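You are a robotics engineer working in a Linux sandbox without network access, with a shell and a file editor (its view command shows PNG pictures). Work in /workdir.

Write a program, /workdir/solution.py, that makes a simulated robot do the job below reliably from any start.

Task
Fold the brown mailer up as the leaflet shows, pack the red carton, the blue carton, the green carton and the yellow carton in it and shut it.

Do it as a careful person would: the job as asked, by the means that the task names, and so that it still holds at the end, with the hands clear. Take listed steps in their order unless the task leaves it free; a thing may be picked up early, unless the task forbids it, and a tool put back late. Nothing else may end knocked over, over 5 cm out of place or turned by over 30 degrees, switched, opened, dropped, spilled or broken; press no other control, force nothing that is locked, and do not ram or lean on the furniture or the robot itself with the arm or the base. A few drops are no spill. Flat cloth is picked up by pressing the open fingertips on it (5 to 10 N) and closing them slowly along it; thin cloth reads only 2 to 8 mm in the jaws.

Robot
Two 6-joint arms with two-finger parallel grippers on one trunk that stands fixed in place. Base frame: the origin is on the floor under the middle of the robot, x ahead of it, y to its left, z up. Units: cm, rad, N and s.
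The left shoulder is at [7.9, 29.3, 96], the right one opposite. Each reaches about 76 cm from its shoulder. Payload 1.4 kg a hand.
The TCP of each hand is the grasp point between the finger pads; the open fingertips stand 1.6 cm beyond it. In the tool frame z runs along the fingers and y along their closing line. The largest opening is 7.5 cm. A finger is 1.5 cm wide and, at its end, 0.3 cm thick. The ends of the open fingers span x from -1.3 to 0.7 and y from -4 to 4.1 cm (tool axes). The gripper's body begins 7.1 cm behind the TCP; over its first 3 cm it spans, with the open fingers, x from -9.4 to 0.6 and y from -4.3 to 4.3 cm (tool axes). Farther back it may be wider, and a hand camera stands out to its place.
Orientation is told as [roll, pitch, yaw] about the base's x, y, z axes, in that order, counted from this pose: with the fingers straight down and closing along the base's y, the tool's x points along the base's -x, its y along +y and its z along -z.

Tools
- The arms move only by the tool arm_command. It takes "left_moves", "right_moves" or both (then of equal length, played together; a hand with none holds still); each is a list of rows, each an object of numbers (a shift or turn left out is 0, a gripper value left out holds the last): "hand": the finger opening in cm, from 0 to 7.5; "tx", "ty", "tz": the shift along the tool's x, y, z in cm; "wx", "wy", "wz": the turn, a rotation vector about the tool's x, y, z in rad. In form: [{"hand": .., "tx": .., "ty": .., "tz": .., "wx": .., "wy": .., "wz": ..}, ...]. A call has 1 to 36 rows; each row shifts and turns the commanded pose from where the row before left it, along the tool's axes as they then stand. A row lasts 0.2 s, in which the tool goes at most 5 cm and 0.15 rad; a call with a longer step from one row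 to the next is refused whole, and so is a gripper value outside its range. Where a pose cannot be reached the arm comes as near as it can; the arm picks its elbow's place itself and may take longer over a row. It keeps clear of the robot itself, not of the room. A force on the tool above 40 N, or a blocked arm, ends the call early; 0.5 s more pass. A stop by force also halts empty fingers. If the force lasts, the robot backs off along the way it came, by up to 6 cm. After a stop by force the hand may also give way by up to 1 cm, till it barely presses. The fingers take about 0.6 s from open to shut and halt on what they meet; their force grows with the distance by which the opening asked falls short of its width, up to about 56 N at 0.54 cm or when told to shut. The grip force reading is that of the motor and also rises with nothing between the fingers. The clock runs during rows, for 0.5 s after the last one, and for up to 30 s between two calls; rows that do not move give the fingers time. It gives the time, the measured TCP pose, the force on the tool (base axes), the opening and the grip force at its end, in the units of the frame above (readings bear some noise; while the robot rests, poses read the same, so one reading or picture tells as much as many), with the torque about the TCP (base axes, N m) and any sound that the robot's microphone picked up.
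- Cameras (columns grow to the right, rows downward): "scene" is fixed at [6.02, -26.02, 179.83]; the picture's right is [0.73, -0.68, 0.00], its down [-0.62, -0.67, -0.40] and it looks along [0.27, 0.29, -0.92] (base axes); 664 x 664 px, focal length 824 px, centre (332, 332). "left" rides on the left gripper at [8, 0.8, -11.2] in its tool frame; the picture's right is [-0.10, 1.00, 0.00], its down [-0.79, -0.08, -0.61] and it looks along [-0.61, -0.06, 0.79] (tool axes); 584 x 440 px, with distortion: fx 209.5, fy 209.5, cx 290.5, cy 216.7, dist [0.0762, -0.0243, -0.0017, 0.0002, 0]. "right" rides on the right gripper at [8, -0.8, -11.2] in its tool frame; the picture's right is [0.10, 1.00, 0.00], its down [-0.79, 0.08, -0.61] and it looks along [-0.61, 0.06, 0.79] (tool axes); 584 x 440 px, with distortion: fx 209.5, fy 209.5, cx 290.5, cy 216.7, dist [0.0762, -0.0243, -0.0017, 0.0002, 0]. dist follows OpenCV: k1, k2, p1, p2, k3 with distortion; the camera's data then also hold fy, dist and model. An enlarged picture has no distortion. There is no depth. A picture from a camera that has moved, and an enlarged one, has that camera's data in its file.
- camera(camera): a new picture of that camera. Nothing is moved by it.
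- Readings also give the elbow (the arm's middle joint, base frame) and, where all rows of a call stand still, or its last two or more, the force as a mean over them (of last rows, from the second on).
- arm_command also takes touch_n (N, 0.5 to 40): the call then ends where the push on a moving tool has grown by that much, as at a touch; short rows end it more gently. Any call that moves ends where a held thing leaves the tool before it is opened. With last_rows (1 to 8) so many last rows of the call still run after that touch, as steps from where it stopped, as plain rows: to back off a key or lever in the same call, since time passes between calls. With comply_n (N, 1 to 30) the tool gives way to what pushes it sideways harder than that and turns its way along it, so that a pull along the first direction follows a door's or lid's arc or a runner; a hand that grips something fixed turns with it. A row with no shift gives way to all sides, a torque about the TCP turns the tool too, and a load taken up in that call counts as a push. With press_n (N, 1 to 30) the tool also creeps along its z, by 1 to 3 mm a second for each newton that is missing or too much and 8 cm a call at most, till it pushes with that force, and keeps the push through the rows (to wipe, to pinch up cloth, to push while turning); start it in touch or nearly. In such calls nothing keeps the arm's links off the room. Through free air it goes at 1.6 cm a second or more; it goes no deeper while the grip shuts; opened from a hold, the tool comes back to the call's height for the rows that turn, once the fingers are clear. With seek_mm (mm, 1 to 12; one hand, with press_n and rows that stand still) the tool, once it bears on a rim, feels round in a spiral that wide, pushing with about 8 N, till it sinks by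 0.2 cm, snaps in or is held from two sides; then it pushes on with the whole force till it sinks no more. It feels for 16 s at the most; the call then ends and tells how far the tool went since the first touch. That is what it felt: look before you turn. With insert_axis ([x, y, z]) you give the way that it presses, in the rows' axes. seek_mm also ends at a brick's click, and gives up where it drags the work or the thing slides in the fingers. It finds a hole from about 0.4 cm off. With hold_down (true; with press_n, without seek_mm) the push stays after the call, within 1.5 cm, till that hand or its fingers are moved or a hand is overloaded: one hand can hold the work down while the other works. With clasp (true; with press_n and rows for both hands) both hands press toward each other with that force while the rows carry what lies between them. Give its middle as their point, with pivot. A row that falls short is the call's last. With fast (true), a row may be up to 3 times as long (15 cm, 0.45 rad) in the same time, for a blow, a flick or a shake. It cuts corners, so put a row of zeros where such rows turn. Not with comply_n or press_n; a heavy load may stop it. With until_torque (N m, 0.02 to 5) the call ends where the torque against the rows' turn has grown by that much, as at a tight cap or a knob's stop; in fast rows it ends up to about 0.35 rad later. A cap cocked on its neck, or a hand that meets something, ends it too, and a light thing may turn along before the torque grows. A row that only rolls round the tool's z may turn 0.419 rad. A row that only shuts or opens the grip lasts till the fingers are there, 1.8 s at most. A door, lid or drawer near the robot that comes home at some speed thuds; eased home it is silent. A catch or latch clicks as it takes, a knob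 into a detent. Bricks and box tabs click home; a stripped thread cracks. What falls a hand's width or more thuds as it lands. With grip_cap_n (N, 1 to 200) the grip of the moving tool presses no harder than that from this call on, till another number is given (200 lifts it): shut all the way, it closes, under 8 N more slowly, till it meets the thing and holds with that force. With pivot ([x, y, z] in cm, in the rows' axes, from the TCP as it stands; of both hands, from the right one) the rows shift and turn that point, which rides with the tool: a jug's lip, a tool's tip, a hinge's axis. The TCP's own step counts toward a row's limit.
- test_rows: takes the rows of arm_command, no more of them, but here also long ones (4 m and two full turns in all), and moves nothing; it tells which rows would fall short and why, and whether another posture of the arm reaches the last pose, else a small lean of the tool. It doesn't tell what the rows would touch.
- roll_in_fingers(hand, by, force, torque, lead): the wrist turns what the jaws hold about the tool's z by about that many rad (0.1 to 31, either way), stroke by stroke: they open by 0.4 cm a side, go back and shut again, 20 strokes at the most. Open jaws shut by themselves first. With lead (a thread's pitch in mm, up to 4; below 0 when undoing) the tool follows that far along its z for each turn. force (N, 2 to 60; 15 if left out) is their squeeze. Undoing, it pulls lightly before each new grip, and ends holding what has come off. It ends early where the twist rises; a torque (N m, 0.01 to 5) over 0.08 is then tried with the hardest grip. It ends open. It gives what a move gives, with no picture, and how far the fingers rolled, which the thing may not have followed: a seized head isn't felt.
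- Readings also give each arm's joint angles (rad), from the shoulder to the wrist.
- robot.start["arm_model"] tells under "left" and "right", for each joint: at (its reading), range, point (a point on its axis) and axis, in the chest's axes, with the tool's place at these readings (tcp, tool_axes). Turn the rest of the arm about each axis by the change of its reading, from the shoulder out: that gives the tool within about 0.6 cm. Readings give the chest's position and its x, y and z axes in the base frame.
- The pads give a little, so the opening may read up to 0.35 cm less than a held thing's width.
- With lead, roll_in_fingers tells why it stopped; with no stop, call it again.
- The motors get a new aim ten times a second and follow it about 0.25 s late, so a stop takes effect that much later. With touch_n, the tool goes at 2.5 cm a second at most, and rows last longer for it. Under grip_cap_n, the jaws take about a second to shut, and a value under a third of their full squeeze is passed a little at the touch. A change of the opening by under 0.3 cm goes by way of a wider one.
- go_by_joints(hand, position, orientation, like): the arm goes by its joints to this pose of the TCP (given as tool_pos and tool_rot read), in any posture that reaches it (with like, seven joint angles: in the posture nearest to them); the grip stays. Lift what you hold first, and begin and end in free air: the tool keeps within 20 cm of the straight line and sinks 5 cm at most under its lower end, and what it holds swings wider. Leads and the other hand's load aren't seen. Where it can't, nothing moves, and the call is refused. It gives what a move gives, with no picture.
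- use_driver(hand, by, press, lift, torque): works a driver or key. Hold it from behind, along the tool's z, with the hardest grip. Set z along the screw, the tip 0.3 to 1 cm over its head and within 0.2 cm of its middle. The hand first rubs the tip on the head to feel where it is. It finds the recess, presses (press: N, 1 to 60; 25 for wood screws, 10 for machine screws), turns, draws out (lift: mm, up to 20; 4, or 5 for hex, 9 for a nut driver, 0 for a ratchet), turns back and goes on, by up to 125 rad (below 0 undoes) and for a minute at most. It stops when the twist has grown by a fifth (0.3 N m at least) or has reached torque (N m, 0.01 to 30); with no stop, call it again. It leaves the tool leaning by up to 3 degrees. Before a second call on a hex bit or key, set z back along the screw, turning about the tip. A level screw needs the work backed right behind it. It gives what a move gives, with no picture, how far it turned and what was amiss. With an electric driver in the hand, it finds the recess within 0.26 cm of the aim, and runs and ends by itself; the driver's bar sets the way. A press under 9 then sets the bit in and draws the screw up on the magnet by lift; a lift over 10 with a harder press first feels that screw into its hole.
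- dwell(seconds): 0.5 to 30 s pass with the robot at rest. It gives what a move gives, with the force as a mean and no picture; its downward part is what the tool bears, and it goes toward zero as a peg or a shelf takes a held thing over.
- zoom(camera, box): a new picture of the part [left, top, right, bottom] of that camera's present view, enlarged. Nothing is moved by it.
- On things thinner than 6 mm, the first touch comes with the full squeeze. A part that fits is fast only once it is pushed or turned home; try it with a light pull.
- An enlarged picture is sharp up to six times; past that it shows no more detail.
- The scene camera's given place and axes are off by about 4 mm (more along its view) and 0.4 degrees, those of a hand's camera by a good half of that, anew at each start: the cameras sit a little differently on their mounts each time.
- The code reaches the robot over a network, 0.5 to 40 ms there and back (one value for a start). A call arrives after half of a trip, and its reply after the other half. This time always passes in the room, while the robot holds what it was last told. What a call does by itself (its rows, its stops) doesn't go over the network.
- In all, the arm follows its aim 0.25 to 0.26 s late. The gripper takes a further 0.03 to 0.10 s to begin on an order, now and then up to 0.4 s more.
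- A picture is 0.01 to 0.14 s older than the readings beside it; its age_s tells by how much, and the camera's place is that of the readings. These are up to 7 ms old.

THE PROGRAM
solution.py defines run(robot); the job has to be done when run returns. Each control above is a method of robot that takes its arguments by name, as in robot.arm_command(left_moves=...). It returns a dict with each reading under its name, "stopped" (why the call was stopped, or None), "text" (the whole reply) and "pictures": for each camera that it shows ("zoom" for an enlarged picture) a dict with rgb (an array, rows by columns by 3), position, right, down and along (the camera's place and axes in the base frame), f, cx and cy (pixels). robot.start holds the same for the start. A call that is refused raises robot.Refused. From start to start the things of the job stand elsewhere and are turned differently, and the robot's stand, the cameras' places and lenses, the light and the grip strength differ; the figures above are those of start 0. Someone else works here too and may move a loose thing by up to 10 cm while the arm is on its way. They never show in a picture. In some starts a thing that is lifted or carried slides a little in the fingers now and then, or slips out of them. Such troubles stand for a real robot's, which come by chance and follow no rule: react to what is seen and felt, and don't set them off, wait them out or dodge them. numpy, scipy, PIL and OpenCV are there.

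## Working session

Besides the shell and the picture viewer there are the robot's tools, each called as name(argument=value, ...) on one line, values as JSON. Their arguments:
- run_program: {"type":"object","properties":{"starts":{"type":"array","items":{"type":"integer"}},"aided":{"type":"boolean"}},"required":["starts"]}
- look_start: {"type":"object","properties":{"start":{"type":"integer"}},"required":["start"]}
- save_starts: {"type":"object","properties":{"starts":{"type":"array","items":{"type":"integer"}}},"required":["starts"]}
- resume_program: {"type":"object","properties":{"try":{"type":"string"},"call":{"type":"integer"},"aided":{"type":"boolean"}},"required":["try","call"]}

Start 0 reads:
t: 0.0
left_tool_pos: [35.25, 18.13, 95.19]
left_tool_rot: [0.002, -0.009, -0.01]
left_contact_force: [-0.2, 0.9, 0.0]
left_ft_torque: [-0.01, -0.03, 0.0]
left_gripper_width: 7.48
left_finger_force: 0.0
left_joint angles: [0.342, 0.321, 0.0, 1.56, 1.251, 1.576, 0.332]
left_elbow: [16.06, 26.44, 120.97]
right_tool_pos: [26.42, -45.37, 98.4]
right_tool_rot: [-0.009, 0.003, -0.009]
right_contact_force: [1.0, -1.1, -0.1]
right_ft_torque: [-0.01, -0.01, -0.02]
right_gripper_width: 7.5
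right_finger_force: 0.0
right_joint angles: [-0.55, 0.073, 0.0, 1.735, 1.332, 1.58, -0.543]
right_elbow: [9.14, -32.04, 122.51]
chest position: [-0.0, -0.0, 96.0]
chest axes: [[1.0, 0.0, 0.0], [0.0, 1.0, 0.0], [0.0, 0.0, 1.0]]
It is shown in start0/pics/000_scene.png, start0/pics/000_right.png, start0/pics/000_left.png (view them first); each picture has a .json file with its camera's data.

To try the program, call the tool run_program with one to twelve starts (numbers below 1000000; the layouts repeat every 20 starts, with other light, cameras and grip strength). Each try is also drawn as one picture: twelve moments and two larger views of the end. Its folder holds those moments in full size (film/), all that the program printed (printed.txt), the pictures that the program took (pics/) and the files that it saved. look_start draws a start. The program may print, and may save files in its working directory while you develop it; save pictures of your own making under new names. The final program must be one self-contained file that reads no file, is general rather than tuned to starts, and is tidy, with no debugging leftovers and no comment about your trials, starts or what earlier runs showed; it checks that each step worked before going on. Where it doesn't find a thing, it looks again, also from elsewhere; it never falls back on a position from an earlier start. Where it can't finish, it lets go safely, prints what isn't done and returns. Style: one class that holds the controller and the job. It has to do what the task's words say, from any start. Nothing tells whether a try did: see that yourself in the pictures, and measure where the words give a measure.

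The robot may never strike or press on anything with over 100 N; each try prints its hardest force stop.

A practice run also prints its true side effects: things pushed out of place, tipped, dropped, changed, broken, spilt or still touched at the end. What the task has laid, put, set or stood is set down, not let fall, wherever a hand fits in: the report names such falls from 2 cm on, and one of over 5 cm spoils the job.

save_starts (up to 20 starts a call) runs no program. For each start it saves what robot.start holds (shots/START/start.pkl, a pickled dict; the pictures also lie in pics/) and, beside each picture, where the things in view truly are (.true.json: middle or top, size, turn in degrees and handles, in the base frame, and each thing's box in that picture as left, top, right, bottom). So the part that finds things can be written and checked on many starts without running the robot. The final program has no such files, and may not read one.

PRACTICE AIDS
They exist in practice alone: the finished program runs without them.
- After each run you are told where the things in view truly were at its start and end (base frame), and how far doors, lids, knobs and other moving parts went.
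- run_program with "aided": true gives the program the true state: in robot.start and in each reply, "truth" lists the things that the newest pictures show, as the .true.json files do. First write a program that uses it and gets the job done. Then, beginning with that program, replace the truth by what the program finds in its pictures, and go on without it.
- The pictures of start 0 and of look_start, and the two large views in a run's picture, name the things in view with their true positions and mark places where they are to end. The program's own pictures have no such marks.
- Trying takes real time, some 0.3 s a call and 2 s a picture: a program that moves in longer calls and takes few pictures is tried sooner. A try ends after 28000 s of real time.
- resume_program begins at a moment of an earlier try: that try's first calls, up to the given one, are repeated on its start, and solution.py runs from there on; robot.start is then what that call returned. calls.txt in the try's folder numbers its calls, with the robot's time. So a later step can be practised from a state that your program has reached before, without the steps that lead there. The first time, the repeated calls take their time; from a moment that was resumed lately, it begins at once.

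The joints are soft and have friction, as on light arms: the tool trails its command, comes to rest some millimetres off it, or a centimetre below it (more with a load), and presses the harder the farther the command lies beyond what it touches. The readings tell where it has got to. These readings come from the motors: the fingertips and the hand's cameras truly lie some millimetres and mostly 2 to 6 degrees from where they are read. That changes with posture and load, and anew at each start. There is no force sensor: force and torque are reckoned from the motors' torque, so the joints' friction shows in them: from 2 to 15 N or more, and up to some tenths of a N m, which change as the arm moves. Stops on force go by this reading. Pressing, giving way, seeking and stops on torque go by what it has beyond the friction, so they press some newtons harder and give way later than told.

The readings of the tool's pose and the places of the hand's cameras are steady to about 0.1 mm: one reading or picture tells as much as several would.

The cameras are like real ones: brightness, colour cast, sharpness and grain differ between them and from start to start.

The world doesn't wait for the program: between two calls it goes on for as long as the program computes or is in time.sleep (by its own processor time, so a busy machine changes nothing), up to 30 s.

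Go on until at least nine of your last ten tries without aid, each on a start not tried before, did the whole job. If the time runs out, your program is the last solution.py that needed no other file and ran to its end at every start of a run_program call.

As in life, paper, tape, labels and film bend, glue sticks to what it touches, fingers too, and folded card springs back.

```bash
cd /workdir; ls -laR . | head -50; nproc; free -g; python3 -V; pip list 2>/dev/null | head -60
```

```text
.:
total 16
drwxr-xr-x  4 agent agent 4096 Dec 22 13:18 .
drwxr-xr-x 22 root  root  4096 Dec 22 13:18 ..
drwxr-xr-x  2 agent agent 4096 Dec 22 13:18 pics
drwxr-xr-x  3 agent agent 4096 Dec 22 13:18 start0

./pics:
total 8
drwxr-xr-x 2 agent agent 4096 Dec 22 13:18 .
drwxr-xr-x 4 agent agent 4096 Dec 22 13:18 ..

./start0:
total 12
drwxr-xr-x 3 agent agent 4096 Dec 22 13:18 .
drwxr-xr-x 4 agent agent 4096 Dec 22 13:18 ..
drwxr-xr-x 2 agent agent 4096 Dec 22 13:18 pics

./start0/pics:
total 1232
drwxr-xr-x 2 agent agent   4096 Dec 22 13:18 .
drwxr-xr-x 3 agent agent   4096 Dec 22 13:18 ..
-rw-r--r-- 1 agent agent    276 Jan  1  1970 000_left.json
-rw-r--r-- 1 agent agent 314125 Jan  1  1970 000_left.png
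-rw-r--r-- 1 agent agent    275 Jan  1  1970 000_right.json
-rw-r--r-- 1 agent agent 321662 Jan  1  1970 000_right.png
-rw-r--r-- 1 agent agent    195 Jan  1  1970 000_scene.json
-rw-r--r-- 1 agent agent 601159 Jan  1  1970 000_scene.png
2
               total        used        free      shared  buff/cache   available
Mem:               3           0           3           0           0           3
Swap:              0           0           0
Python 3.13.15
```

View /workdir/start0/pics/000_scene.png

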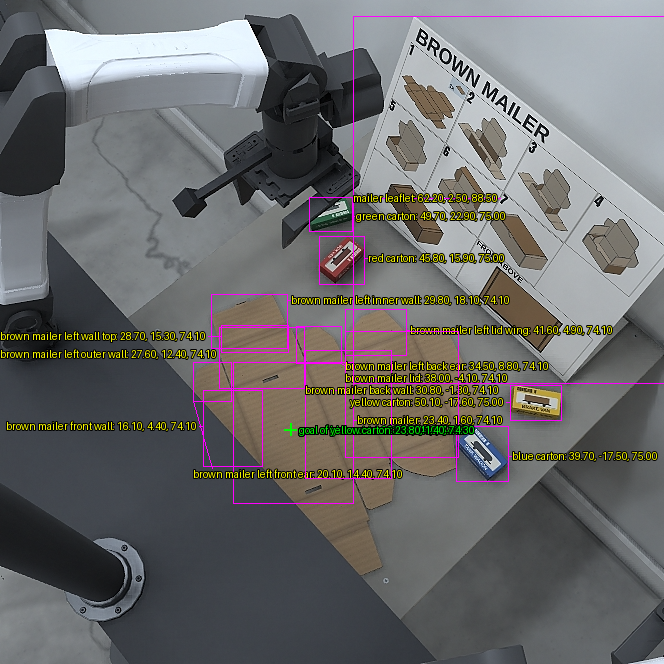

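View /workdir/start0/pics/000_right.png

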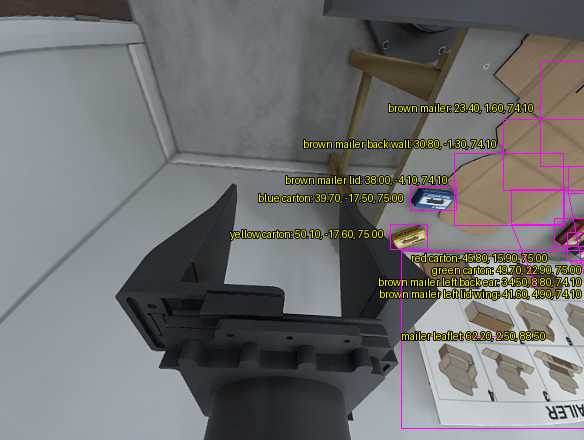

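View /workdir/start0/pics/000_left.png

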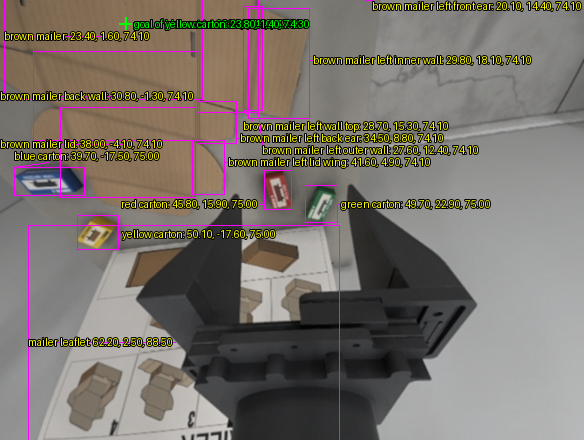

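save_starts(starts=[0,1,2,3,4,5,6,7,8,9,10,11,12,13,14,15,16,17,18,19])

```text
shots/0: start.pkl, pics/000_scene.true.json, pics/000_right.true.json, pics/000_left.true.json
shots/1: start.pkl, pics/000_scene.true.json, pics/000_right.true.json, pics/000_left.true.json
shots/2: start.pkl, pics/000_scene.true.json, pics/000_right.true.json, pics/000_left.true.json
shots/3: start.pkl, pics/000_scene.true.json, pics/000_right.true.json, pics/000_left.true.json
shots/4: start.pkl, pics/000_scene.true.json, pics/000_right.true.json, pics/000_left.true.json
shots/5: start.pkl, pics/000_scene.true.json, pics/000_right.true.json, pics/000_left.true.json
shots/6: start.pkl, pics/000_scene.true.json, pics/000_right.true.json, pics/000_left.true.json
shots/7: start.pkl, pics/000_scene.true.json, pics/000_right.true.json, pics/000_left.true.json
shots/8: start.pkl, pics/000_scene.true.json, pics/000_right.true.json, pics/000_left.true.json
shots/9: start.pkl, pics/000_scene.true.json, pics/000_right.true.json, pics/000_left.true.json
shots/10: start.pkl, pics/000_scene.true.json, pics/000_right.true.json, pics/000_left.true.json
shots/11: start.pkl, pics/000_scene.true.json, pics/000_right.true.json, pics/000_left.true.json
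shots/12: start.pkl, pics/000_scene.true.json, pics/000_right.true.json, pics/000_left.true.json
shots/13: start.pkl, pics/000_scene.true.json, pics/000_right.true.json, pics/000_left.true.json
shots/14: start.pkl, pics/000_scene.true.json, pics/000_right.true.json, pics/000_left.true.json
shots/15: start.pkl, pics/000_scene.true.json, pics/000_right.true.json, pics/000_left.true.json
shots/16: start.pkl, pics/000_scene.true.json, pics/000_right.true.json, pics/000_left.true.json
shots/17: start.pkl, pics/000_scene.true.json, pics/000_right.true.json, pics/000_left.true.json
shots/18: start.pkl, pics/000_scene.true.json, pics/000_right.true.json, pics/000_left.true.json
shots/19: start.pkl, pics/000_scene.true.json, pics/000_right.true.json, pics/000_left.true.json
```

```bash
cd /workdir; cat start0/pics/*.json; python3 -c "
import numpy, scipy, cv2, PIL; print(numpy.__version__, scipy.__version__, cv2.__version__, PIL.__version__)
import pkgutil; print([m.name for m in pkgutil.iter_modules() if 'site-packages' in str(m.module_finder)])"
```

```text
{"position": [27.26, 18.98, 106.34], "right": [0.1065, 0.9943, 0.0022], "down": [0.7795, -0.0849, 0.6207], "along": [0.6173, -0.0644, -0.7841], "f": 209.5, "cx": 290.5, "cy": 216.7, "fy": 209.5, "dist": [0.0762, -0.0243, -0.0017, 0.0002, 0], "model": "radial", "age_s": 0.024}{"position": [18.45, -46.03, 109.57], "right": [-0.0902, 0.9959, -0.01], "down": [0.7882, 0.0775, 0.6106], "along": [0.6088, 0.0472, -0.7919], "f": 209.5, "cx": 290.5, "cy": 216.7, "fy": 209.5, "dist": [0.0762, -0.0243, -0.0017, 0.0002, 0], "model": "radial", "age_s": 0.052}{"position": [6.02, -26.02, 179.83], "right": [0.7335, -0.6796, 0.0], "down": [-0.6223, -0.6717, -0.402], "along": [0.2732, 0.2949, -0.9157], "f": 824.4, "cx": 332.0, "cy": 332.0, "age_s":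 0.024}2.3.5 1.16.1 4.12.0 12.3.0
['OpenGL', 'PIL', 'absl', 'etils', 'fsspec', 'glfw', 'importlib_resources', 'mujoco', 'numpy', 'scipy', 'typing_extensions', 'zipp']
```

```bash
cd /workdir; ls shots/0 shots/0/pics; cat shots/0/pics/000_scene.true.json; echo; python3 -c "
import pickle
s=pickle.load(open('shots/0/start.pkl','rb'))
for k,v in s.items():
    if k=='pictures':
        for c,p in v.items(): print(c,{a:(b if a!='rgb' else b.shape) for a,b in p.items()})
    else: print(k,':',v)
"
```

```text
shots/0:
pics
start.pkl

shots/0/pics:
000_left.json
000_left.png
000_left.true.json
000_right.json
000_right.png
000_right.true.json
000_scene.json
000_scene.png
000_scene.true.json
{"time_s": 0.0, "things": [{"name": "brown mailer", "centre": [23.4, 1.6, 74.1], "size": [17.6, 10.3, 0.3], "yaw": -111.0, "tilt": 0, "foot_top_z": [74.0, 74.3], "box": [233, 362, 353, 503]}, {"name": "red carton", "centre": [45.8, 15.9, 75.0], "size": [6.2, 3.2, 2.0], "yaw": -175.0, "tilt": 0, "foot_top_z": [74.0, 76.0], "box": [319, 236, 364, 284]}, {"name": "brown mailer inside", "top": [23.8, 1.4, 74.3], "size": [13.2, 7.6], "yaw": -111.0}, {"name": "blue carton", "centre": [39.7, -17.5, 75.0], "size": [6.2, 3.2, 2.0], "yaw": -94.0, "tilt": 0, "foot_top_z": [74.0, 76.0], "box": [456, 426, 508, 481]}, {"name": "green carton", "centre": [49.7, 22.9, 75.0], "size": [6.2, 3.2, 2.0], "yaw": 155.0, "tilt": 0, "foot_top_z": [74.0, 76.0], "box": [309, 197, 352, 231]}, {"name": "yellow carton", "centre": [50.1, -17.6, 75.0], "size": [6.2, 3.2, 2.0], "yaw": -53.0, "tilt": 0, "foot_top_z": [74.0, 76.0], "box": [510, 385, 561, 420]}, {"name": "brown mailer left inner wall", "centre": [29.8, 18.1, 74.1], "handles": [[30.5, 19.9, 74.1]], "moves": "turns", "axis": [0.93, -0.36, 0.0], "pivot": [28.9,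 15.6, 74.1], "now": -0.0, "shut_open": [90.0, 0.0], "box": [211, 294, 287, 348]}, {"name": "brown mailer left wall top", "centre": [28.7, 15.3, 74.1], "moves": "turns", "axis": [0.93, -0.36, 0.0], "pivot": [28.6, 14.9, 74.1], "now": -0.0, "shut_open": [90.0, 0.0], "box": [221, 325, 288, 352]}, {"name": "brown mailer left back ear", "centre": [34.5, 8.8, 74.1], "handles": [[34.8, 10.5, 74.1]], "moves": "turns", "axis": [0.93, -0.36, 0.0], "pivot": [33.9, 6.6, 74.1], "now": 0.0, "shut_open": [90.0, 0.0], "box": [296, 326, 341, 363]}, {"name": "brown mailer left outer wall", "centre": [27.6, 12.4, 74.1], "moves": "turns", "axis": [0.93, -0.36, 0.0], "pivot": [26.6, 9.8, 74.1], "now": -0.0, "shut_open": [90.0, 0.0], "box": [219, 327, 304, 388]}, {"name": "brown mailer left lid wing", "centre": [41.6, 4.9, 74.1], "handles": [[43.2, 6.2, 74.1]], "moves": "turns", "axis": [0.93, -0.36, 0.0], "pivot": [40.6, 3.1, 74.1], "now": 0.0, "shut_open": [90.0, 0.0], "box": [345, 309, 406, 355]}, {"name": "brown mailer left front ear", "centre": [20.1, 14.4, 74.1], "handles": [[21.1, 15.8, 74.1]], "moves": "turns", "axis": [0.93, -0.36, 0.0], "pivot": [19.1, 12.4, 74.1], "now": -0.0, "shut_open": [90.0, 0.0], "box": [193, 362, 231, 401]}, {"name": "brown mailer back wall", "centre": [30.8, -1.3, 74.1], "moves": "turns", "axis": [-0.36, -0.93, 0.0], "pivot": [28.2, -0.3, 74.1], "now": -0.0, "shut_open": [90.0, 0.0], "box": [305, 350, 391, 478]}, {"name": "brown mailer lid", "centre": [38.0, -4.1, 74.1], "moves": "turns", "axis": [-0.36, -0.93, 0.0], "pivot": [33.4, -2.3, 74.1], "now": -0.0, "shut_open": [90.0, 0.0], "box": [345, 331, 458, 457]}, {"name": "brown mailer front wall", "centre": [16.1, 4.4, 74.1], "moves": "turns", "axis": [0.36, 0.93, 0.0], "pivot": [18.6, 3.4, 74.1], "now":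 0.0, "shut_open": [90.0, 0.0], "box": [203, 390, 262, 466]}, {"name": "mailer leaflet", "centre": [62.2, 2.5, 88.5], "size": [42.0, 13.6, 29.0], "yaw": -90.0, "tilt": 0, "foot_top_z": [74.0, 103.0], "box": [353, 16, 664, 383]}]}
stopped : None
text : t: 0.0
left_tool_pos: [35.25, 18.13, 95.19]
left_tool_rot: [0.002, -0.009, -0.01]
left_contact_force: [-0.2, 0.9, 0.0]
left_ft_torque: [-0.01, -0.03, 0.0]
left_gripper_width: 7.48
left_finger_force: 0.0
left_joint angles: [0.342, 0.321, 0.0, 1.56, 1.251, 1.576, 0.332]
left_elbow: [16.06, 26.44, 120.97]
right_tool_pos: [26.42, -45.37, 98.4]
right_tool_rot: [-0.009, 0.003, -0.009]
right_contact_force: [1.0, -1.1, -0.1]
right_ft_torque: [-0.01, -0.01, -0.02]
right_gripper_width: 7.5
right_finger_force: 0.0
right_joint angles: [-0.55, 0.073, 0.0, 1.735, 1.332, 1.58, -0.543]
right_elbow: [9.14, -32.04, 122.51]
chest position: [-0.0, -0.0, 96.0]
chest axes: [[1.0, 0.0, 0.0], [0.0, 1.0, 0.0], [0.0, 0.0, 1.0]]
t : 0.0
left_tool_pos : [35.25, 18.13, 95.19]
left_tool_rot : [0.002, -0.009, -0.01]
left_contact_force : [-0.2, 0.9, 0.0]
left_ft_torque : [-0.01, -0.03, 0.0]
left_gripper_width : 7.48
left_finger_force : 0.0
left_joint angles : [0.342, 0.321, 0.0, 1.56, 1.251, 1.576, 0.332]
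left_elbow : [16.06, 26.44, 120.97]
right_tool_pos : [26.42, -45.37, 98.4]
right_tool_rot : [-0.009, 0.003, -0.009]
right_contact_force : [1.0, -1.1, -0.1]
right_ft_torque : [-0.01, -0.01, -0.02]
right_gripper_width : 7.5
right_finger_force : 0.0
right_joint angles : [-0.55, 0.073, 0.0, 1.735, 1.332, 1.58, -0.543]
right_elbow : [9.14, -32.04, 122.51]
chest position : [-0.0, -0.0, 96.0]
chest axes : [[1.0, 0.0, 0.0], [0.0, 1.0, 0.0], [0.0, 0.0, 1.0]]
scene {'position': array([  6.02, -26.02, 179.83]), 'right': array([ 0.7335, -0.6796,  0.    ]), 'down': array([-0.6223, -0.6717, -0.402 ]), 'along': array([ 0.2732,  0.2949, -0.9157]), 'f': 824.4, 'cx': 332.0, 'cy': 332.0, 'age_s': 0.024, 'rgb': (664, 664, 3)}
right {'position': array([ 18.45, -46.03, 109.57]), 'right': array([-0.0902,  0.9959, -0.01  ]), 'down': array([0.7882, 0.0775, 0.6106]), 'along': array([ 0.6088,  0.0472, -0.7919]), 'f': 209.5, 'cx': 290.5, 'cy': 216.7, 'fy': 209.5, 'dist': array([ 0.0762, -0.0243, -0.0017,  0.0002,  0.    ]), 'model': 'radial', 'age_s': 0.052, 'rgb': (440, 584, 3)}
left {'position': array([ 27.26,  18.98, 106.34]), 'right': array([0.1065, 0.9943, 0.0022]), 'down': array([ 0.7795, -0.0849,  0.6207]), 'along': array([ 0.6173, -0.0644, -0.7841]), 'f': 209.5, 'cx': 290.5, 'cy': 216.7, 'fy': 209.5, 'dist': array([ 0.0762, -0.0243, -0.0017,  0.0002,  0.    ]), 'model': 'radial', 'age_s': 0.024, 'rgb': (440, 584, 3)}
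arm_model : {'left': {'at': [0.34243, 0.32201, 0.0, 1.55963, 1.25192, 1.57586, 0.33231], 'range': [[-2.58309, 3.01942], [-1.53589, 2.05949], [0.0, 0.0], [0.03491, 3.05433], [-1.53589, 1.53589], [0.03491, 3.10669], [-2.05949, 2.05949]], 'point': [[6.0, 30.0, -4.09], [7.88, 29.33, 0.0], [7.88, 29.33, 0.0], [15.75, 26.52, 25.04], [39.45, 18.07, 23.26], [43.23, 16.73, 15.89], [39.54, 18.06, 12.33]], 'axis': [[0.0, 0.0, -1.0], [0.3357, 0.942, 0.0], [0.0, 0.0, 0.0], [0.3357, 0.942, 0.0], [0.3357, 0.942, 0.0], [0.9419, -0.3357, 0.0079], [-0.0091, -0.0021, 1.0]], 'slides': [False, False, False, False, False, False, False], 'tcp': [35.26, 18.14, -0.81], 'tool_axes': [[-0.9999, 0.01, -0.0091], [0.01, 0.9999, 0.0022], [0.0091, 0.0021, -1.0]]}, 'right': {'at': [-0.5503, 0.07295, 0.0, 1.73503, 1.33116, 1.58005, -0.54192], 'range': [[-2.58309, 3.01942], [-1.53589, 2.05949], [0.0, 0.0], [0.03491, 3.05433], [-1.53589, 1.53589], [0.03491, 3.10669], [-2.05949, 2.05949]], 'point': [[6.0, -30.0, -4.09], [7.71, -31.04, 0.0], [7.71, -31.04, 0.0], [9.35, -32.05, 26.33], [30.85, -45.24, 26.41], [34.23, -47.32, 19.02], [30.85, -45.28, 15.48]], 'axis': [[0.0, 0.0, 1.0], [0.5229, 0.8524, 0.0], [0.0, 0.0, 0.0], [0.5229, 0.8524, 0.0], [0.5229, 0.8524, 0.0], [-0.8524, 0.5229, -0.0024], [-0.0028, -0.0091, -1.0]], 'slides': [False, False, False, False, False, False, False], 'tcp': [26.42, -45.37, 2.39], 'tool_axes': [[-1.0, 0.0083, 0.0027], [0.0083, 0.9999, -0.0091], [-0.0028, -0.0091, -1.0]]}}
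```

```bash
cd /workdir; mkdir -p dev; python3 -c "
from PIL import Image
for k in range(2):
    W=Image.new('RGB',(5*400,2*400))
    for i in range(10):
        im=Image.open(f'shots/{k*10+i}/pics/000_scene.png').resize((400,400))
        W.paste(im,((i%5)*400,(i//5)*400))
    W.save(f'dev/all{k}.png')
"
```

```text
(no output)
```

View /workdir/dev/all0.png

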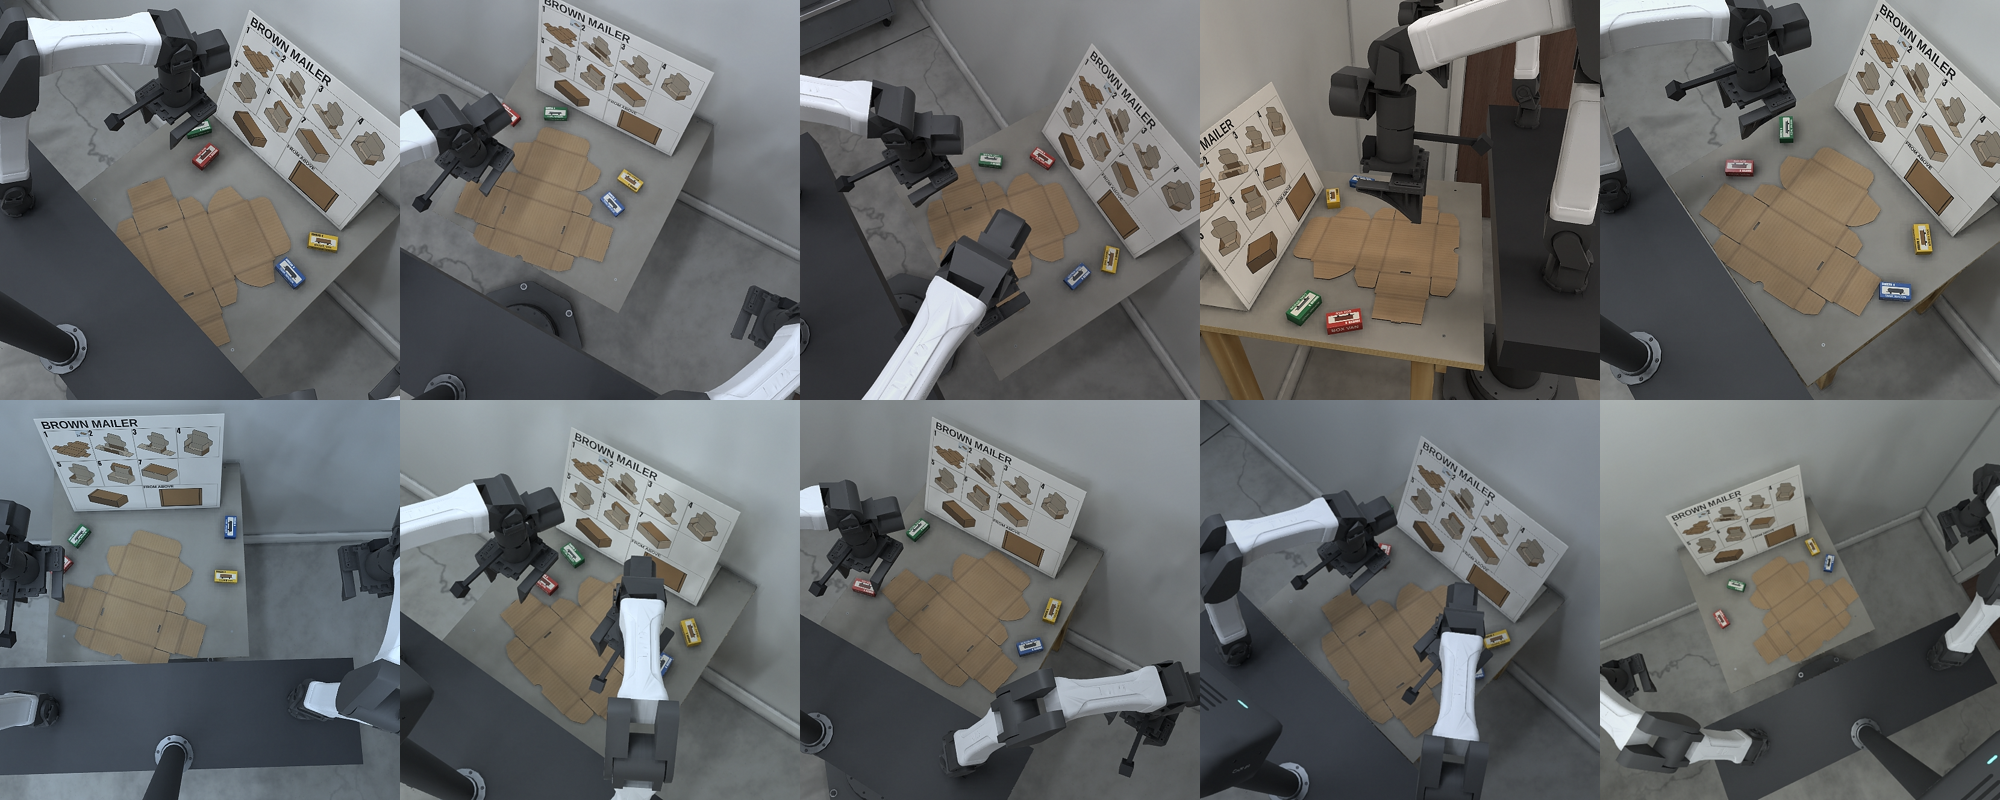

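View /workdir/dev/all1.png

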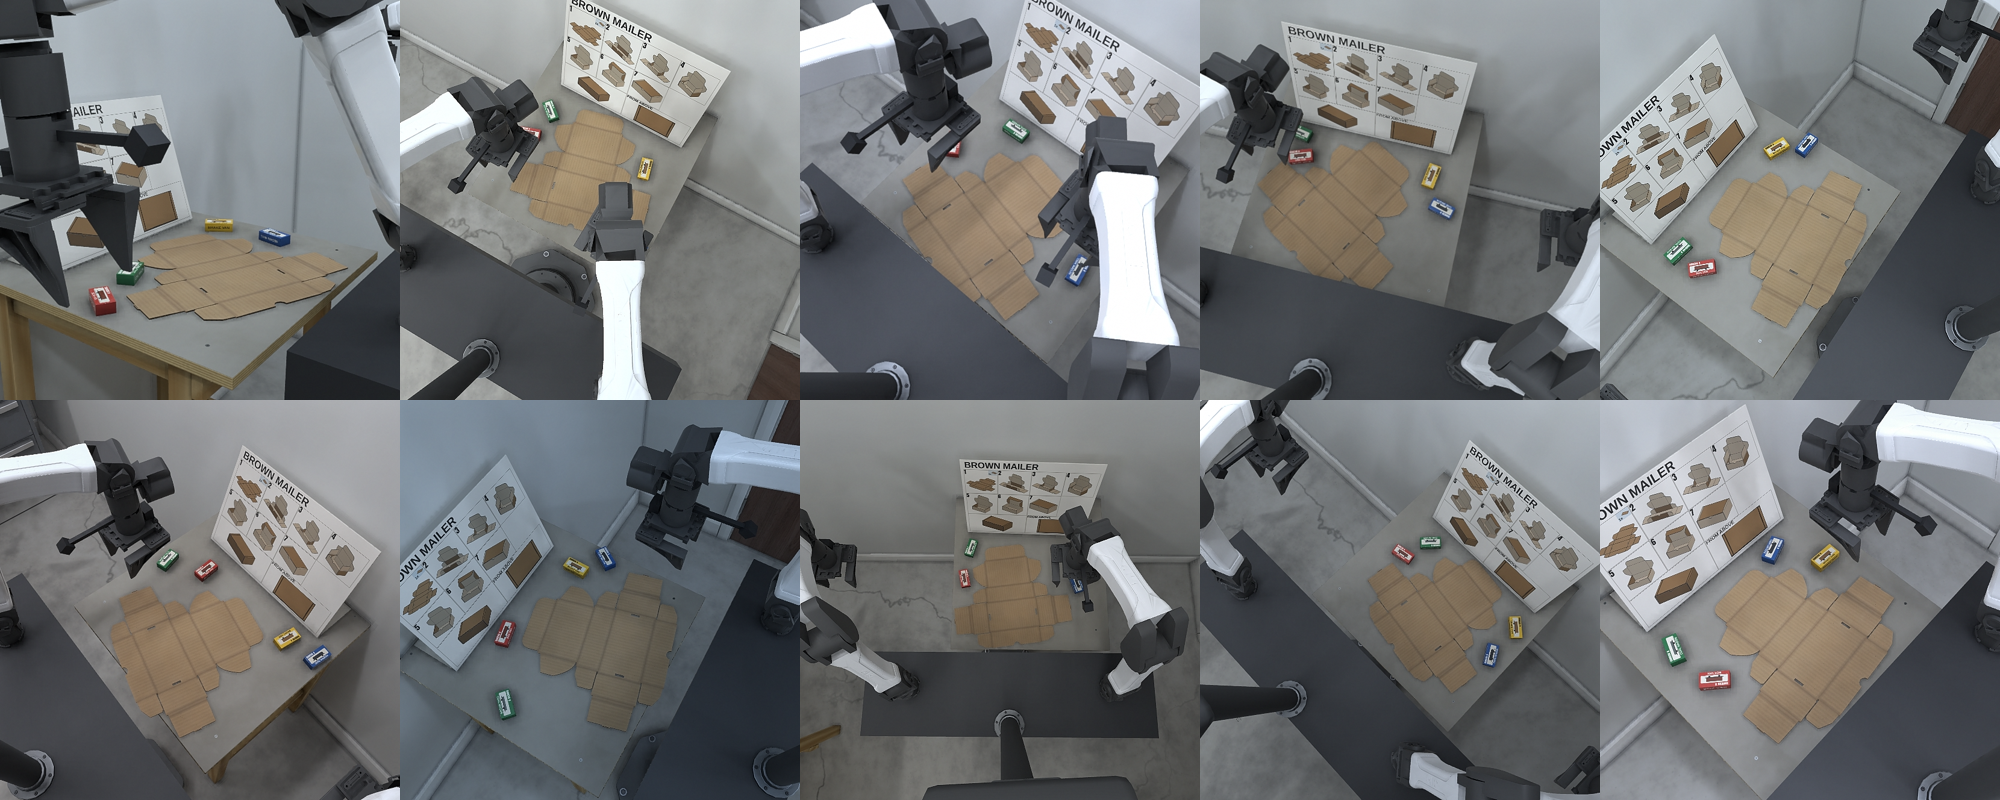

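```bash
cd /workdir; python3 -c "
import json,pickle
for i in range(20):
    T={}
    for c in ['scene','left','right']:
        for t in json.load(open(f'shots/{i}/pics/000_{c}.true.json'))['things']: T[t['name']]=t
    s=pickle.load(open(f'shots/{i}/start.pkl','rb'))
    print(i, s['chest position'], s['left_tool_pos'], s['right_tool_pos'], s['pictures']['scene']['position'], s['pictures']['scene']['f'],s['pictures']['scene']['rgb'].shape, s['pictures']['left']['f'], s['pictures']['left']['rgb'].shape)
    for n,t in T.items():
        if 'moves' not in t: print('   ',n,t.get('centre',t.get('top')),t['size'],t['yaw'])
    print('   ',[n[13:] for n,t in T.items() if 'moves' in t])
"
```

```text
0 [-0.0, -0.0, 96.0] [35.25, 18.13, 95.19] [26.42, -45.37, 98.4] [  6.02 -26.02 179.83] 824.4 (664, 664, 3) 209.5 (440, 584, 3)
    brown mailer [23.4, 1.6, 74.1] [17.6, 10.3, 0.3] -111.0
    red carton [45.8, 15.9, 75.0] [6.2, 3.2, 2.0] -175.0
    brown mailer inside [23.8, 1.4, 74.3] [13.2, 7.6] -111.0
    blue carton [39.7, -17.5, 75.0] [6.2, 3.2, 2.0] -94.0
    green carton [49.7, 22.9, 75.0] [6.2, 3.2, 2.0] 155.0
    yellow carton [50.1, -17.6, 75.0] [6.2, 3.2, 2.0] -53.0
    mailer leaflet [62.2, 2.5, 88.5] [42.0, 13.6, 29.0] -90.0
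    ['left inner wall', 'left wall top', 'left back ear', 'left outer wall', 'left lid wing', 'left front ear', 'back wall', 'lid', 'front wall']
1 [-0.01, 0.0, 95.99] [36.21, 16.14, 95.21] [34.86, -49.86, 95.16] [ 26.97 -18.72 182.23] 705.7 (664, 664, 3) 209.5 (440, 584, 3)
    brown mailer [37.9, 5.3, 74.1] [17.6, 10.3, 0.3] -81.0
    red carton [59.8, 25.9, 75.0] [6.2, 3.2, 2.0] -102.0
    brown mailer inside [38.3, 5.3, 74.3] [13.2, 7.6] -81.0
    blue carton [51.1, -10.8, 75.0] [6.2, 3.2, 2.0] -111.0
    green carton [66.2, 14.7, 75.0] [6.2, 3.2, 2.0] -64.0
    yellow carton [58.8, -12.0, 75.0] [6.2, 3.2, 2.0] 82.0
    ['left outer wall', 'left wall top', 'left inner wall', 'left back ear', 'left front ear', 'back wall', 'front wall', 'left lid wing', 'lid', 'right outer wall']
2 [-0.01, 0.02, 96.01] [30.98, 12.56, 95.19] [30.24, -14.09, 99.34] [ 32.12 -22.16 167.6 ] 630.2 (664, 664, 3) 209.5 (440, 584, 3)
    brown mailer [39.9, 1.2, 74.1] [17.6, 10.3, 0.3] -101.0
    red carton [65.7, 11.1, 75.0] [6.2, 3.2, 2.0] -68.0
    brown mailer inside [40.3, 1.2, 74.3] [13.2, 7.6] -101.0
    blue carton [55.6, -19.8, 75.0] [6.2, 3.2, 2.0] -169.0
    green carton [53.4, 17.8, 75.0] [6.2, 3.2, 2.0] 142.0
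    yellow carton [64.8, -20.6, 75.0] [6.2, 3.2, 2.0] -136.0
    ['left front ear', 'front wall', 'left outer wall', 'left wall top', 'left inner wall', 'right front ear', 'right inner wall', 'right wall top', 'right outer wall', 'left back ear']
3 [0.0, 0.0, 96.01] [30.55, 25.16, 95.14] [30.07, -38.9, 94.93] [ 25.6   78.73 133.81] 647.1 (664, 664, 3) 209.5 (440, 584, 3)
    brown mailer [33.4, 13.6, 74.1] [17.6, 10.3, 0.3] -90.0
    red carton [42.4, 36.0, 75.0] [6.2, 3.2, 2.0] 20.0
    brown mailer inside [33.8, 13.6, 74.3] [13.2, 7.6] -90.0
    blue carton [49.9, -8.8, 75.0] [6.2, 3.2, 2.0] -11.0
    green carton [50.6, 34.1, 75.0] [6.2, 3.2, 2.0] 70.0
    yellow carton [55.6, -0.5, 75.0] [6.2, 3.2, 2.0] 110.0
    ['left outer wall', 'left wall top', 'left front ear', 'left inner wall', 'left back ear', 'front wall', 'back wall', 'left lid wing', 'lid', 'right front ear']
4 [0.0, 0.0, 96.0] [32.19, 23.28, 98.93] [36.09, -47.42, 95.18] [ 10.66 -28.25 177.15] 860.9 (664, 664, 3) 209.5 (440, 584, 3)
    brown mailer [30.6, 5.4, 74.1] [17.6, 10.3, 0.3] -69.0
    red carton [32.4, 26.9, 75.0] [6.2, 3.2, 2.0] 143.0
    brown mailer inside [31.0, 5.6, 74.3] [13.2, 7.6] -69.0
    blue carton [42.4, -15.6, 75.0] [6.2, 3.2, 2.0] -40.0
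    green carton [46.8, 29.3, 75.0] [6.2, 3.2, 2.0] 56.0
    yellow carton [54.5, -10.2, 75.0] [6.2, 3.2, 2.0] 56.0
    ['left back ear', 'left inner wall', 'left wall top', 'left outer wall', 'left lid wing', 'back wall', 'left front ear', 'lid', 'tuck flap', 'front wall']
5 [0.0, -0.0, 95.98] [30.02, 25.97, 100.37] [29.0, -41.14, 99.26] [ 14.79  -6.98 178.92] 635.2 (664, 664, 3) 209.5 (440, 584, 3)
    brown mailer [28.4, 12.2, 74.1] [17.6, 10.3, 0.3] -108.0
    red carton [43.8, 31.5, 75.0] [6.2, 3.2, 2.0] 138.0
    brown mailer inside [28.8, 12.1, 74.3] [13.2, 7.6] -108.0
    blue carton [54.0, -16.3, 75.0] [6.2, 3.2, 2.0] 176.0
    green carton [52.7, 26.7, 75.0] [6.2, 3.2, 2.0] -38.0
    yellow carton [39.6, -14.4, 75.0] [6.2, 3.2, 2.0] -95.0
    ['left wall top', 'left outer wall', 'left inner wall', 'left front ear', 'left back ear', 'front wall', 'back wall', 'left lid wing', 'lid', 'right front ear']
6 [0.0, 0.0, 96.0] [29.99, 14.71, 100.07] [31.38, -11.49, 95.24] [ 2.0000e-02 -2.8320e+01  1.9714e+02] 912.2 (664, 664, 3) 209.5 (440, 584, 3)
    brown mailer [32.4, 2.1, 74.1] [17.6, 10.3, 0.3] -100.0
    red carton [44.3, 18.9, 75.0] [6.2, 3.2, 2.0] -96.0
    brown mailer inside [32.8, 2.0, 74.3] [13.2, 7.6] -100.0
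    blue carton [42.2, -16.4, 75.0] [6.2, 3.2, 2.0] -178.0
    green carton [54.6, 18.0, 75.0] [6.2, 3.2, 2.0] -107.0
    yellow carton [53.7, -17.7, 75.0] [6.2, 3.2, 2.0] 48.0
    ['right wall top', 'right outer wall', 'right inner wall', 'right back ear', 'right front ear', 'back wall', 'right lid wing', 'left front ear', 'left outer wall', 'left wall top']
7 [0.0, 0.0, 96.0] [26.67, 5.75, 99.92] [27.39, -57.91, 95.26] [ -3.71 -44.93 207.35] 912.2 (664, 664, 3) 209.5 (440, 584, 3)
    brown mailer [33.9, -9.4, 74.1] [17.6, 10.3, 0.3] -103.0
    red carton [32.7, 15.1, 75.0] [6.2, 3.2, 2.0] 103.0
    brown mailer inside [34.3, -9.5, 74.3] [13.2, 7.6] -103.0
    blue carton [39.7, -30.4, 75.0] [6.2, 3.2, 2.0] 135.0
    green carton [54.3, 12.8, 75.0] [6.2, 3.2, 2.0] 170.0
    yellow carton [51.2, -30.7, 75.0] [6.2, 3.2, 2.0] 10.0
    ['left front ear', 'left outer wall', 'left wall top', 'left inner wall', 'front wall', 'left back ear', 'back wall', 'right front ear', 'left lid wing', 'right outer wall']
8 [-0.01, -0.0, 96.01] [32.87, 22.27, 95.15] [32.52, -7.68, 95.21] [  6.75 -21.72 205.39] 912.2 (664, 664, 3) 209.5 (440, 584, 3)
    brown mailer [29.9, 7.9, 74.1] [17.6, 10.3, 0.3] -100.0
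    red carton [50.1, 27.5, 75.0] [6.2, 3.2, 2.0] -148.0
    brown mailer inside [30.3, 7.9, 74.3] [13.2, 7.6] -100.0
    blue carton [42.4, -10.4, 75.0] [6.2, 3.2, 2.0] 145.0
    green carton [59.4, 37.2, 75.0] [6.2, 3.2, 2.0] -179.0
    yellow carton [53.3, -9.3, 75.0] [6.2, 3.2, 2.0] -28.0
    ['left wall top', 'left outer wall', 'left inner wall', 'right back ear', 'right wall top', 'right outer wall', 'right inner wall', 'left back ear', 'left front ear', 'right lid wing']
9 [0.01, -0.0, 96.01] [31.07, 54.46, 95.22] [34.3, -50.37, 95.13] [ 18.3   11.08 186.32] 529.4 (664, 664, 3) 209.5 (440, 584, 3)
    brown mailer [35.4, 0.9, 74.1] [17.6, 10.3, 0.3] -77.0
    red carton [47.5, 28.6, 75.0] [6.2, 3.2, 2.0] -169.0
    brown mailer inside [35.8, 1.0, 74.3] [13.2, 7.6] -77.0
    blue carton [51.2, -15.0, 75.0] [6.2, 3.2, 2.0] 146.0
    green carton [56.9, 19.4, 75.0] [6.2, 3.2, 2.0] 52.0
    yellow carton [59.5, -12.0, 75.0] [6.2, 3.2, 2.0] -178.0
    ['right inner wall', 'left inner wall', 'right wall top', 'left wall top', 'right front ear', 'right outer wall']
10 [0.0, 0.0, 96.0] [29.0, 56.27, 94.86] [35.7, -47.91, 95.26] [ -4.39  86.42 113.58] 912.2 (664, 664, 3) 209.5 (440, 584, 3)
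    brown mailer [41.6, 9.3, 74.1] [17.6, 10.3, 0.3] -115.0
    red carton [54.9, 30.6, 75.0] [6.2, 3.2, 2.0] 147.0
    brown mailer inside [41.9, 9.1, 74.3] [13.2, 7.6] -115.0
    blue carton [47.2, -12.3, 75.0] [6.2, 3.2, 2.0] 166.0
    green carton [58.8, 19.8, 75.0] [6.2, 3.2, 2.0] -65.0
    yellow carton [61.2, -12.1, 75.0] [6.2, 3.2, 2.0] -148.0
    ['left front ear', 'left inner wall', 'left wall top', 'left outer wall']
11 [0.0, -0.01, 95.99] [35.97, 16.28, 95.21] [30.17, -14.37, 99.12] [ 29.86 -13.01 172.44] 562.4 (664, 664, 3) 209.5 (440, 584, 3)
    brown mailer [43.8, 0.8, 74.1] [17.6, 10.3, 0.3] -76.0
    red carton [52.0, 22.7, 75.0] [6.2, 3.2, 2.0] -72.0
    brown mailer inside [44.1, 0.9, 74.3] [13.2, 7.6] -76.0
    blue carton [36.7, -21.5, 75.0] [6.2, 3.2, 2.0] -22.0
    green carton [61.3, 21.0, 75.0] [6.2, 3.2, 2.0] -130.0
    yellow carton [59.0, -12.7, 75.0] [6.2, 3.2, 2.0] -166.0
    ['left inner wall', 'left wall top', 'left outer wall', 'left front ear', 'left back ear', 'right front ear', 'front wall', 'left lid wing', 'back wall', 'right outer wall']
12 [-0.01, 0.0, 96.0] [27.57, 18.84, 102.44] [32.01, -9.73, 97.61] [  9.48 -13.72 165.41] 700.3 (664, 664, 3) 209.5 (440, 584, 3)
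    brown mailer [27.7, 10.7, 74.1] [17.6, 10.3, 0.3] -103.0
    red carton [42.8, 28.2, 75.0] [6.2, 3.2, 2.0] 33.0
    brown mailer inside [28.1, 10.6, 74.3] [13.2, 7.6] -103.0
    blue carton [36.8, -13.5, 75.0] [6.2, 3.2, 2.0] -172.0
    green carton [55.4, 18.9, 75.0] [6.2, 3.2, 2.0] 92.0
    yellow carton [51.9, -12.0, 75.0] [6.2, 3.2, 2.0] 164.0
    ['right back ear', 'right inner wall', 'right wall top', 'right outer wall', 'right lid wing', 'left outer wall', 'left front ear', 'left wall top', 'right front ear', 'left inner wall']
13 [0.0, 0.0, 96.01] [37.73, 20.22, 95.2] [27.74, -43.3, 98.18] [ 14.53 -14.37 177.99] 683.2 (664, 664, 3) 209.5 (440, 584, 3)
    brown mailer [29.3, 9.2, 74.1] [17.6, 10.3, 0.3] -120.0
    red carton [45.3, 19.9, 75.0] [6.2, 3.2, 2.0] -70.0
    brown mailer inside [29.7, 9.0, 74.3] [13.2, 7.6] -120.0
    blue carton [40.2, -19.1, 75.0] [6.2, 3.2, 2.0] 75.0
    green carton [51.7, 22.2, 75.0] [6.2, 3.2, 2.0] -101.0
    yellow carton [48.0, -14.7, 75.0] [6.2, 3.2, 2.0] 172.0
    mailer leaflet [62.2, 2.5, 88.5] [42.0, 13.6, 29.0] -90.0
    ['left wall top', 'left outer wall', 'left inner wall', 'left back ear', 'left front ear', 'left lid wing', 'back wall', 'front wall', 'lid']
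14 [-0.0, -0.0, 96.01] [32.45, 52.72, 95.14] [26.09, -45.83, 98.68] [ 15.02  31.13 180.85] 762.8 (664, 664, 3) 209.5 (440, 584, 3)
    brown mailer [33.5, 0.3, 74.1] [17.6, 10.3, 0.3] -83.0
    red carton [50.5, 20.3, 75.0] [6.2, 3.2, 2.0] -134.0
    brown mailer inside [33.9, 0.3, 74.3] [13.2, 7.6] -83.0
    blue carton [49.8, -21.6, 75.0] [6.2, 3.2, 2.0] 89.0
    green carton [58.0, 20.4, 75.0] [6.2, 3.2, 2.0] 83.0
    yellow carton [55.6, -16.1, 75.0] [6.2, 3.2, 2.0] -110.0
    ['right inner wall', 'left inner wall', 'right wall top', 'right front ear', 'left wall top', 'right outer wall']
15 [0.0, 0.0, 96.0] [33.38, 21.28, 99.54] [28.11, -42.97, 99.09] [ 11.82 -29.93 173.88] 709.1 (664, 664, 3) 209.5 (440, 584, 3)
    brown mailer [32.4, 8.0, 74.1] [17.6, 10.3, 0.3] -105.0
    red carton [56.8, 20.3, 75.0] [6.2, 3.2, 2.0] 4.0
    brown mailer inside [32.8, 7.9, 74.3] [13.2, 7.6] -105.0
    blue carton [61.2, -17.2, 75.0] [6.2, 3.2, 2.0] -6.0
    green carton [50.7, 29.9, 75.0] [6.2, 3.2, 2.0] -166.0
    yellow carton [58.9, -8.9, 75.0] [6.2, 3.2, 2.0] 172.0
    ['left outer wall', 'left wall top', 'left inner wall', 'left front ear', 'left back ear', 'front wall', 'back wall', 'left lid wing', 'lid', 'right front ear']
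16 [0.02, -0.0, 96.01] [29.33, 40.63, 95.05] [28.95, -26.91, 100.42] [ 17.77  25.56 173.31] 719.0 (664, 664, 3) 209.5 (440, 584, 3)
    brown mailer [33.6, -13.1, 74.1] [17.6, 10.3, 0.3] -75.0
    red carton [60.9, -0.1, 75.0] [6.2, 3.2, 2.0] -74.0
    brown mailer inside [34.0, -13.0, 74.3] [13.2, 7.6] -75.0
    blue carton [50.7, -31.8, 75.0] [6.2, 3.2, 2.0] 146.0
    green carton [50.4, 14.0, 75.0] [6.2, 3.2, 2.0] 139.0
    yellow carton [56.0, -25.2, 75.0] [6.2, 3.2, 2.0] 179.0
    ['right front ear', 'right outer wall', 'right wall top', 'right inner wall', 'front wall', 'right back ear', 'back wall', 'left front ear', 'right lid wing', 'left outer wall']
17 [-0.01, -0.0, 96.0] [35.13, 49.4, 94.94] [35.56, -17.27, 95.19] [ 14.38   2.79 179.92] 502.6 (664, 664, 3) 209.5 (440, 584, 3)
    brown mailer [29.7, -1.6, 74.1] [17.6, 10.3, 0.3] -83.0
    red carton [42.4, 15.7, 75.0] [6.2, 3.2, 2.0] -168.0
    brown mailer inside [30.1, -1.5, 74.3] [13.2, 7.6] -83.0
    blue carton [40.7, -24.1, 75.0] [6.2, 3.2, 2.0] 19.0
    green carton [53.9, 13.6, 75.0] [6.2, 3.2, 2.0] -17.0
    yellow carton [47.2, -31.0, 75.0] [6.2, 3.2, 2.0] 0.0
    ['right inner wall', 'right wall top', 'right outer wall', 'right back ear', 'right front ear', 'right lid wing', 'back wall', 'front wall', 'lid', 'tuck flap']
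18 [0.03, 0.02, 96.01] [29.16, 40.93, 98.39] [26.82, -58.31, 95.19] [ 15.57 -17.83 184.9 ] 644.6 (664, 664, 3) 209.5 (440, 584, 3)
    brown mailer [33.4, -9.3, 74.1] [17.6, 10.3, 0.3] -99.0
    red carton [45.1, 9.4, 75.0] [6.2, 3.2, 2.0] -80.0
    brown mailer inside [33.8, -9.4, 74.3] [13.2, 7.6] -99.0
    blue carton [41.1, -29.3, 75.0] [6.2, 3.2, 2.0] 29.0
    green carton [53.5, 6.1, 75.0] [6.2, 3.2, 2.0] 137.0
    yellow carton [51.9, -29.0, 75.0] [6.2, 3.2, 2.0] -134.0
    ['right inner wall', 'left inner wall', 'right wall top', 'left wall top', 'right outer wall', 'left front ear']
19 [0.0, 0.0, 95.99] [28.59, 42.38, 100.85] [32.13, -23.01, 97.77] [  5.31  22.94 172.4 ] 829.8 (664, 664, 3) 209.5 (440, 584, 3)
    brown mailer [29.7, -9.1, 74.1] [17.6, 10.3, 0.3] -85.0
    red carton [41.4, 10.7, 75.0] [6.2, 3.2, 2.0] 49.0
    brown mailer inside [30.1, -9.0, 74.3] [13.2, 7.6] -85.0
    blue carton [55.4, -19.9, 75.0] [6.2, 3.2, 2.0] 113.0
    green carton [52.7, 12.2, 75.0] [6.2, 3.2, 2.0] -22.0
    yellow carton [45.1, -26.6, 75.0] [6.2, 3.2, 2.0] -92.0
    ['right wall top', 'right outer wall', 'right inner wall', 'right back ear', 'right front ear', 'right lid wing', 'back wall', 'front wall', 'lid', 'left back ear']
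```

```bash
cd /workdir; cat > solution.py <<'E'
import pickle, numpy as np
def run(robot):
    print([a for a in dir(robot) if not a.startswith('_')])
    print(robot.start.get('truth'))
    f=robot.start['pictures']['scene']['f']
    out=[]
    if abs(f-635.2)<1:
        boxes=[[50,0,390,200],[55,30,165,140],[140,30,250,140],[215,30,325,140],[275,30,385,140],[100,85,210,195],[190,85,300,195],[255,85,365,195]]
    else:
        boxes=[[170,250,510,590]]+[[x,y,x+130,y+130] for y in (260,350,440) for x in (175,275,375)]
    for b in boxes:
        r=robot.zoom(camera='scene',box=b); out.append(r); print(r['text'], r.keys(), r.get('truth'))
    pickle.dump(out,open('z.pkl','wb'))
E
```

```text
(no output)
```

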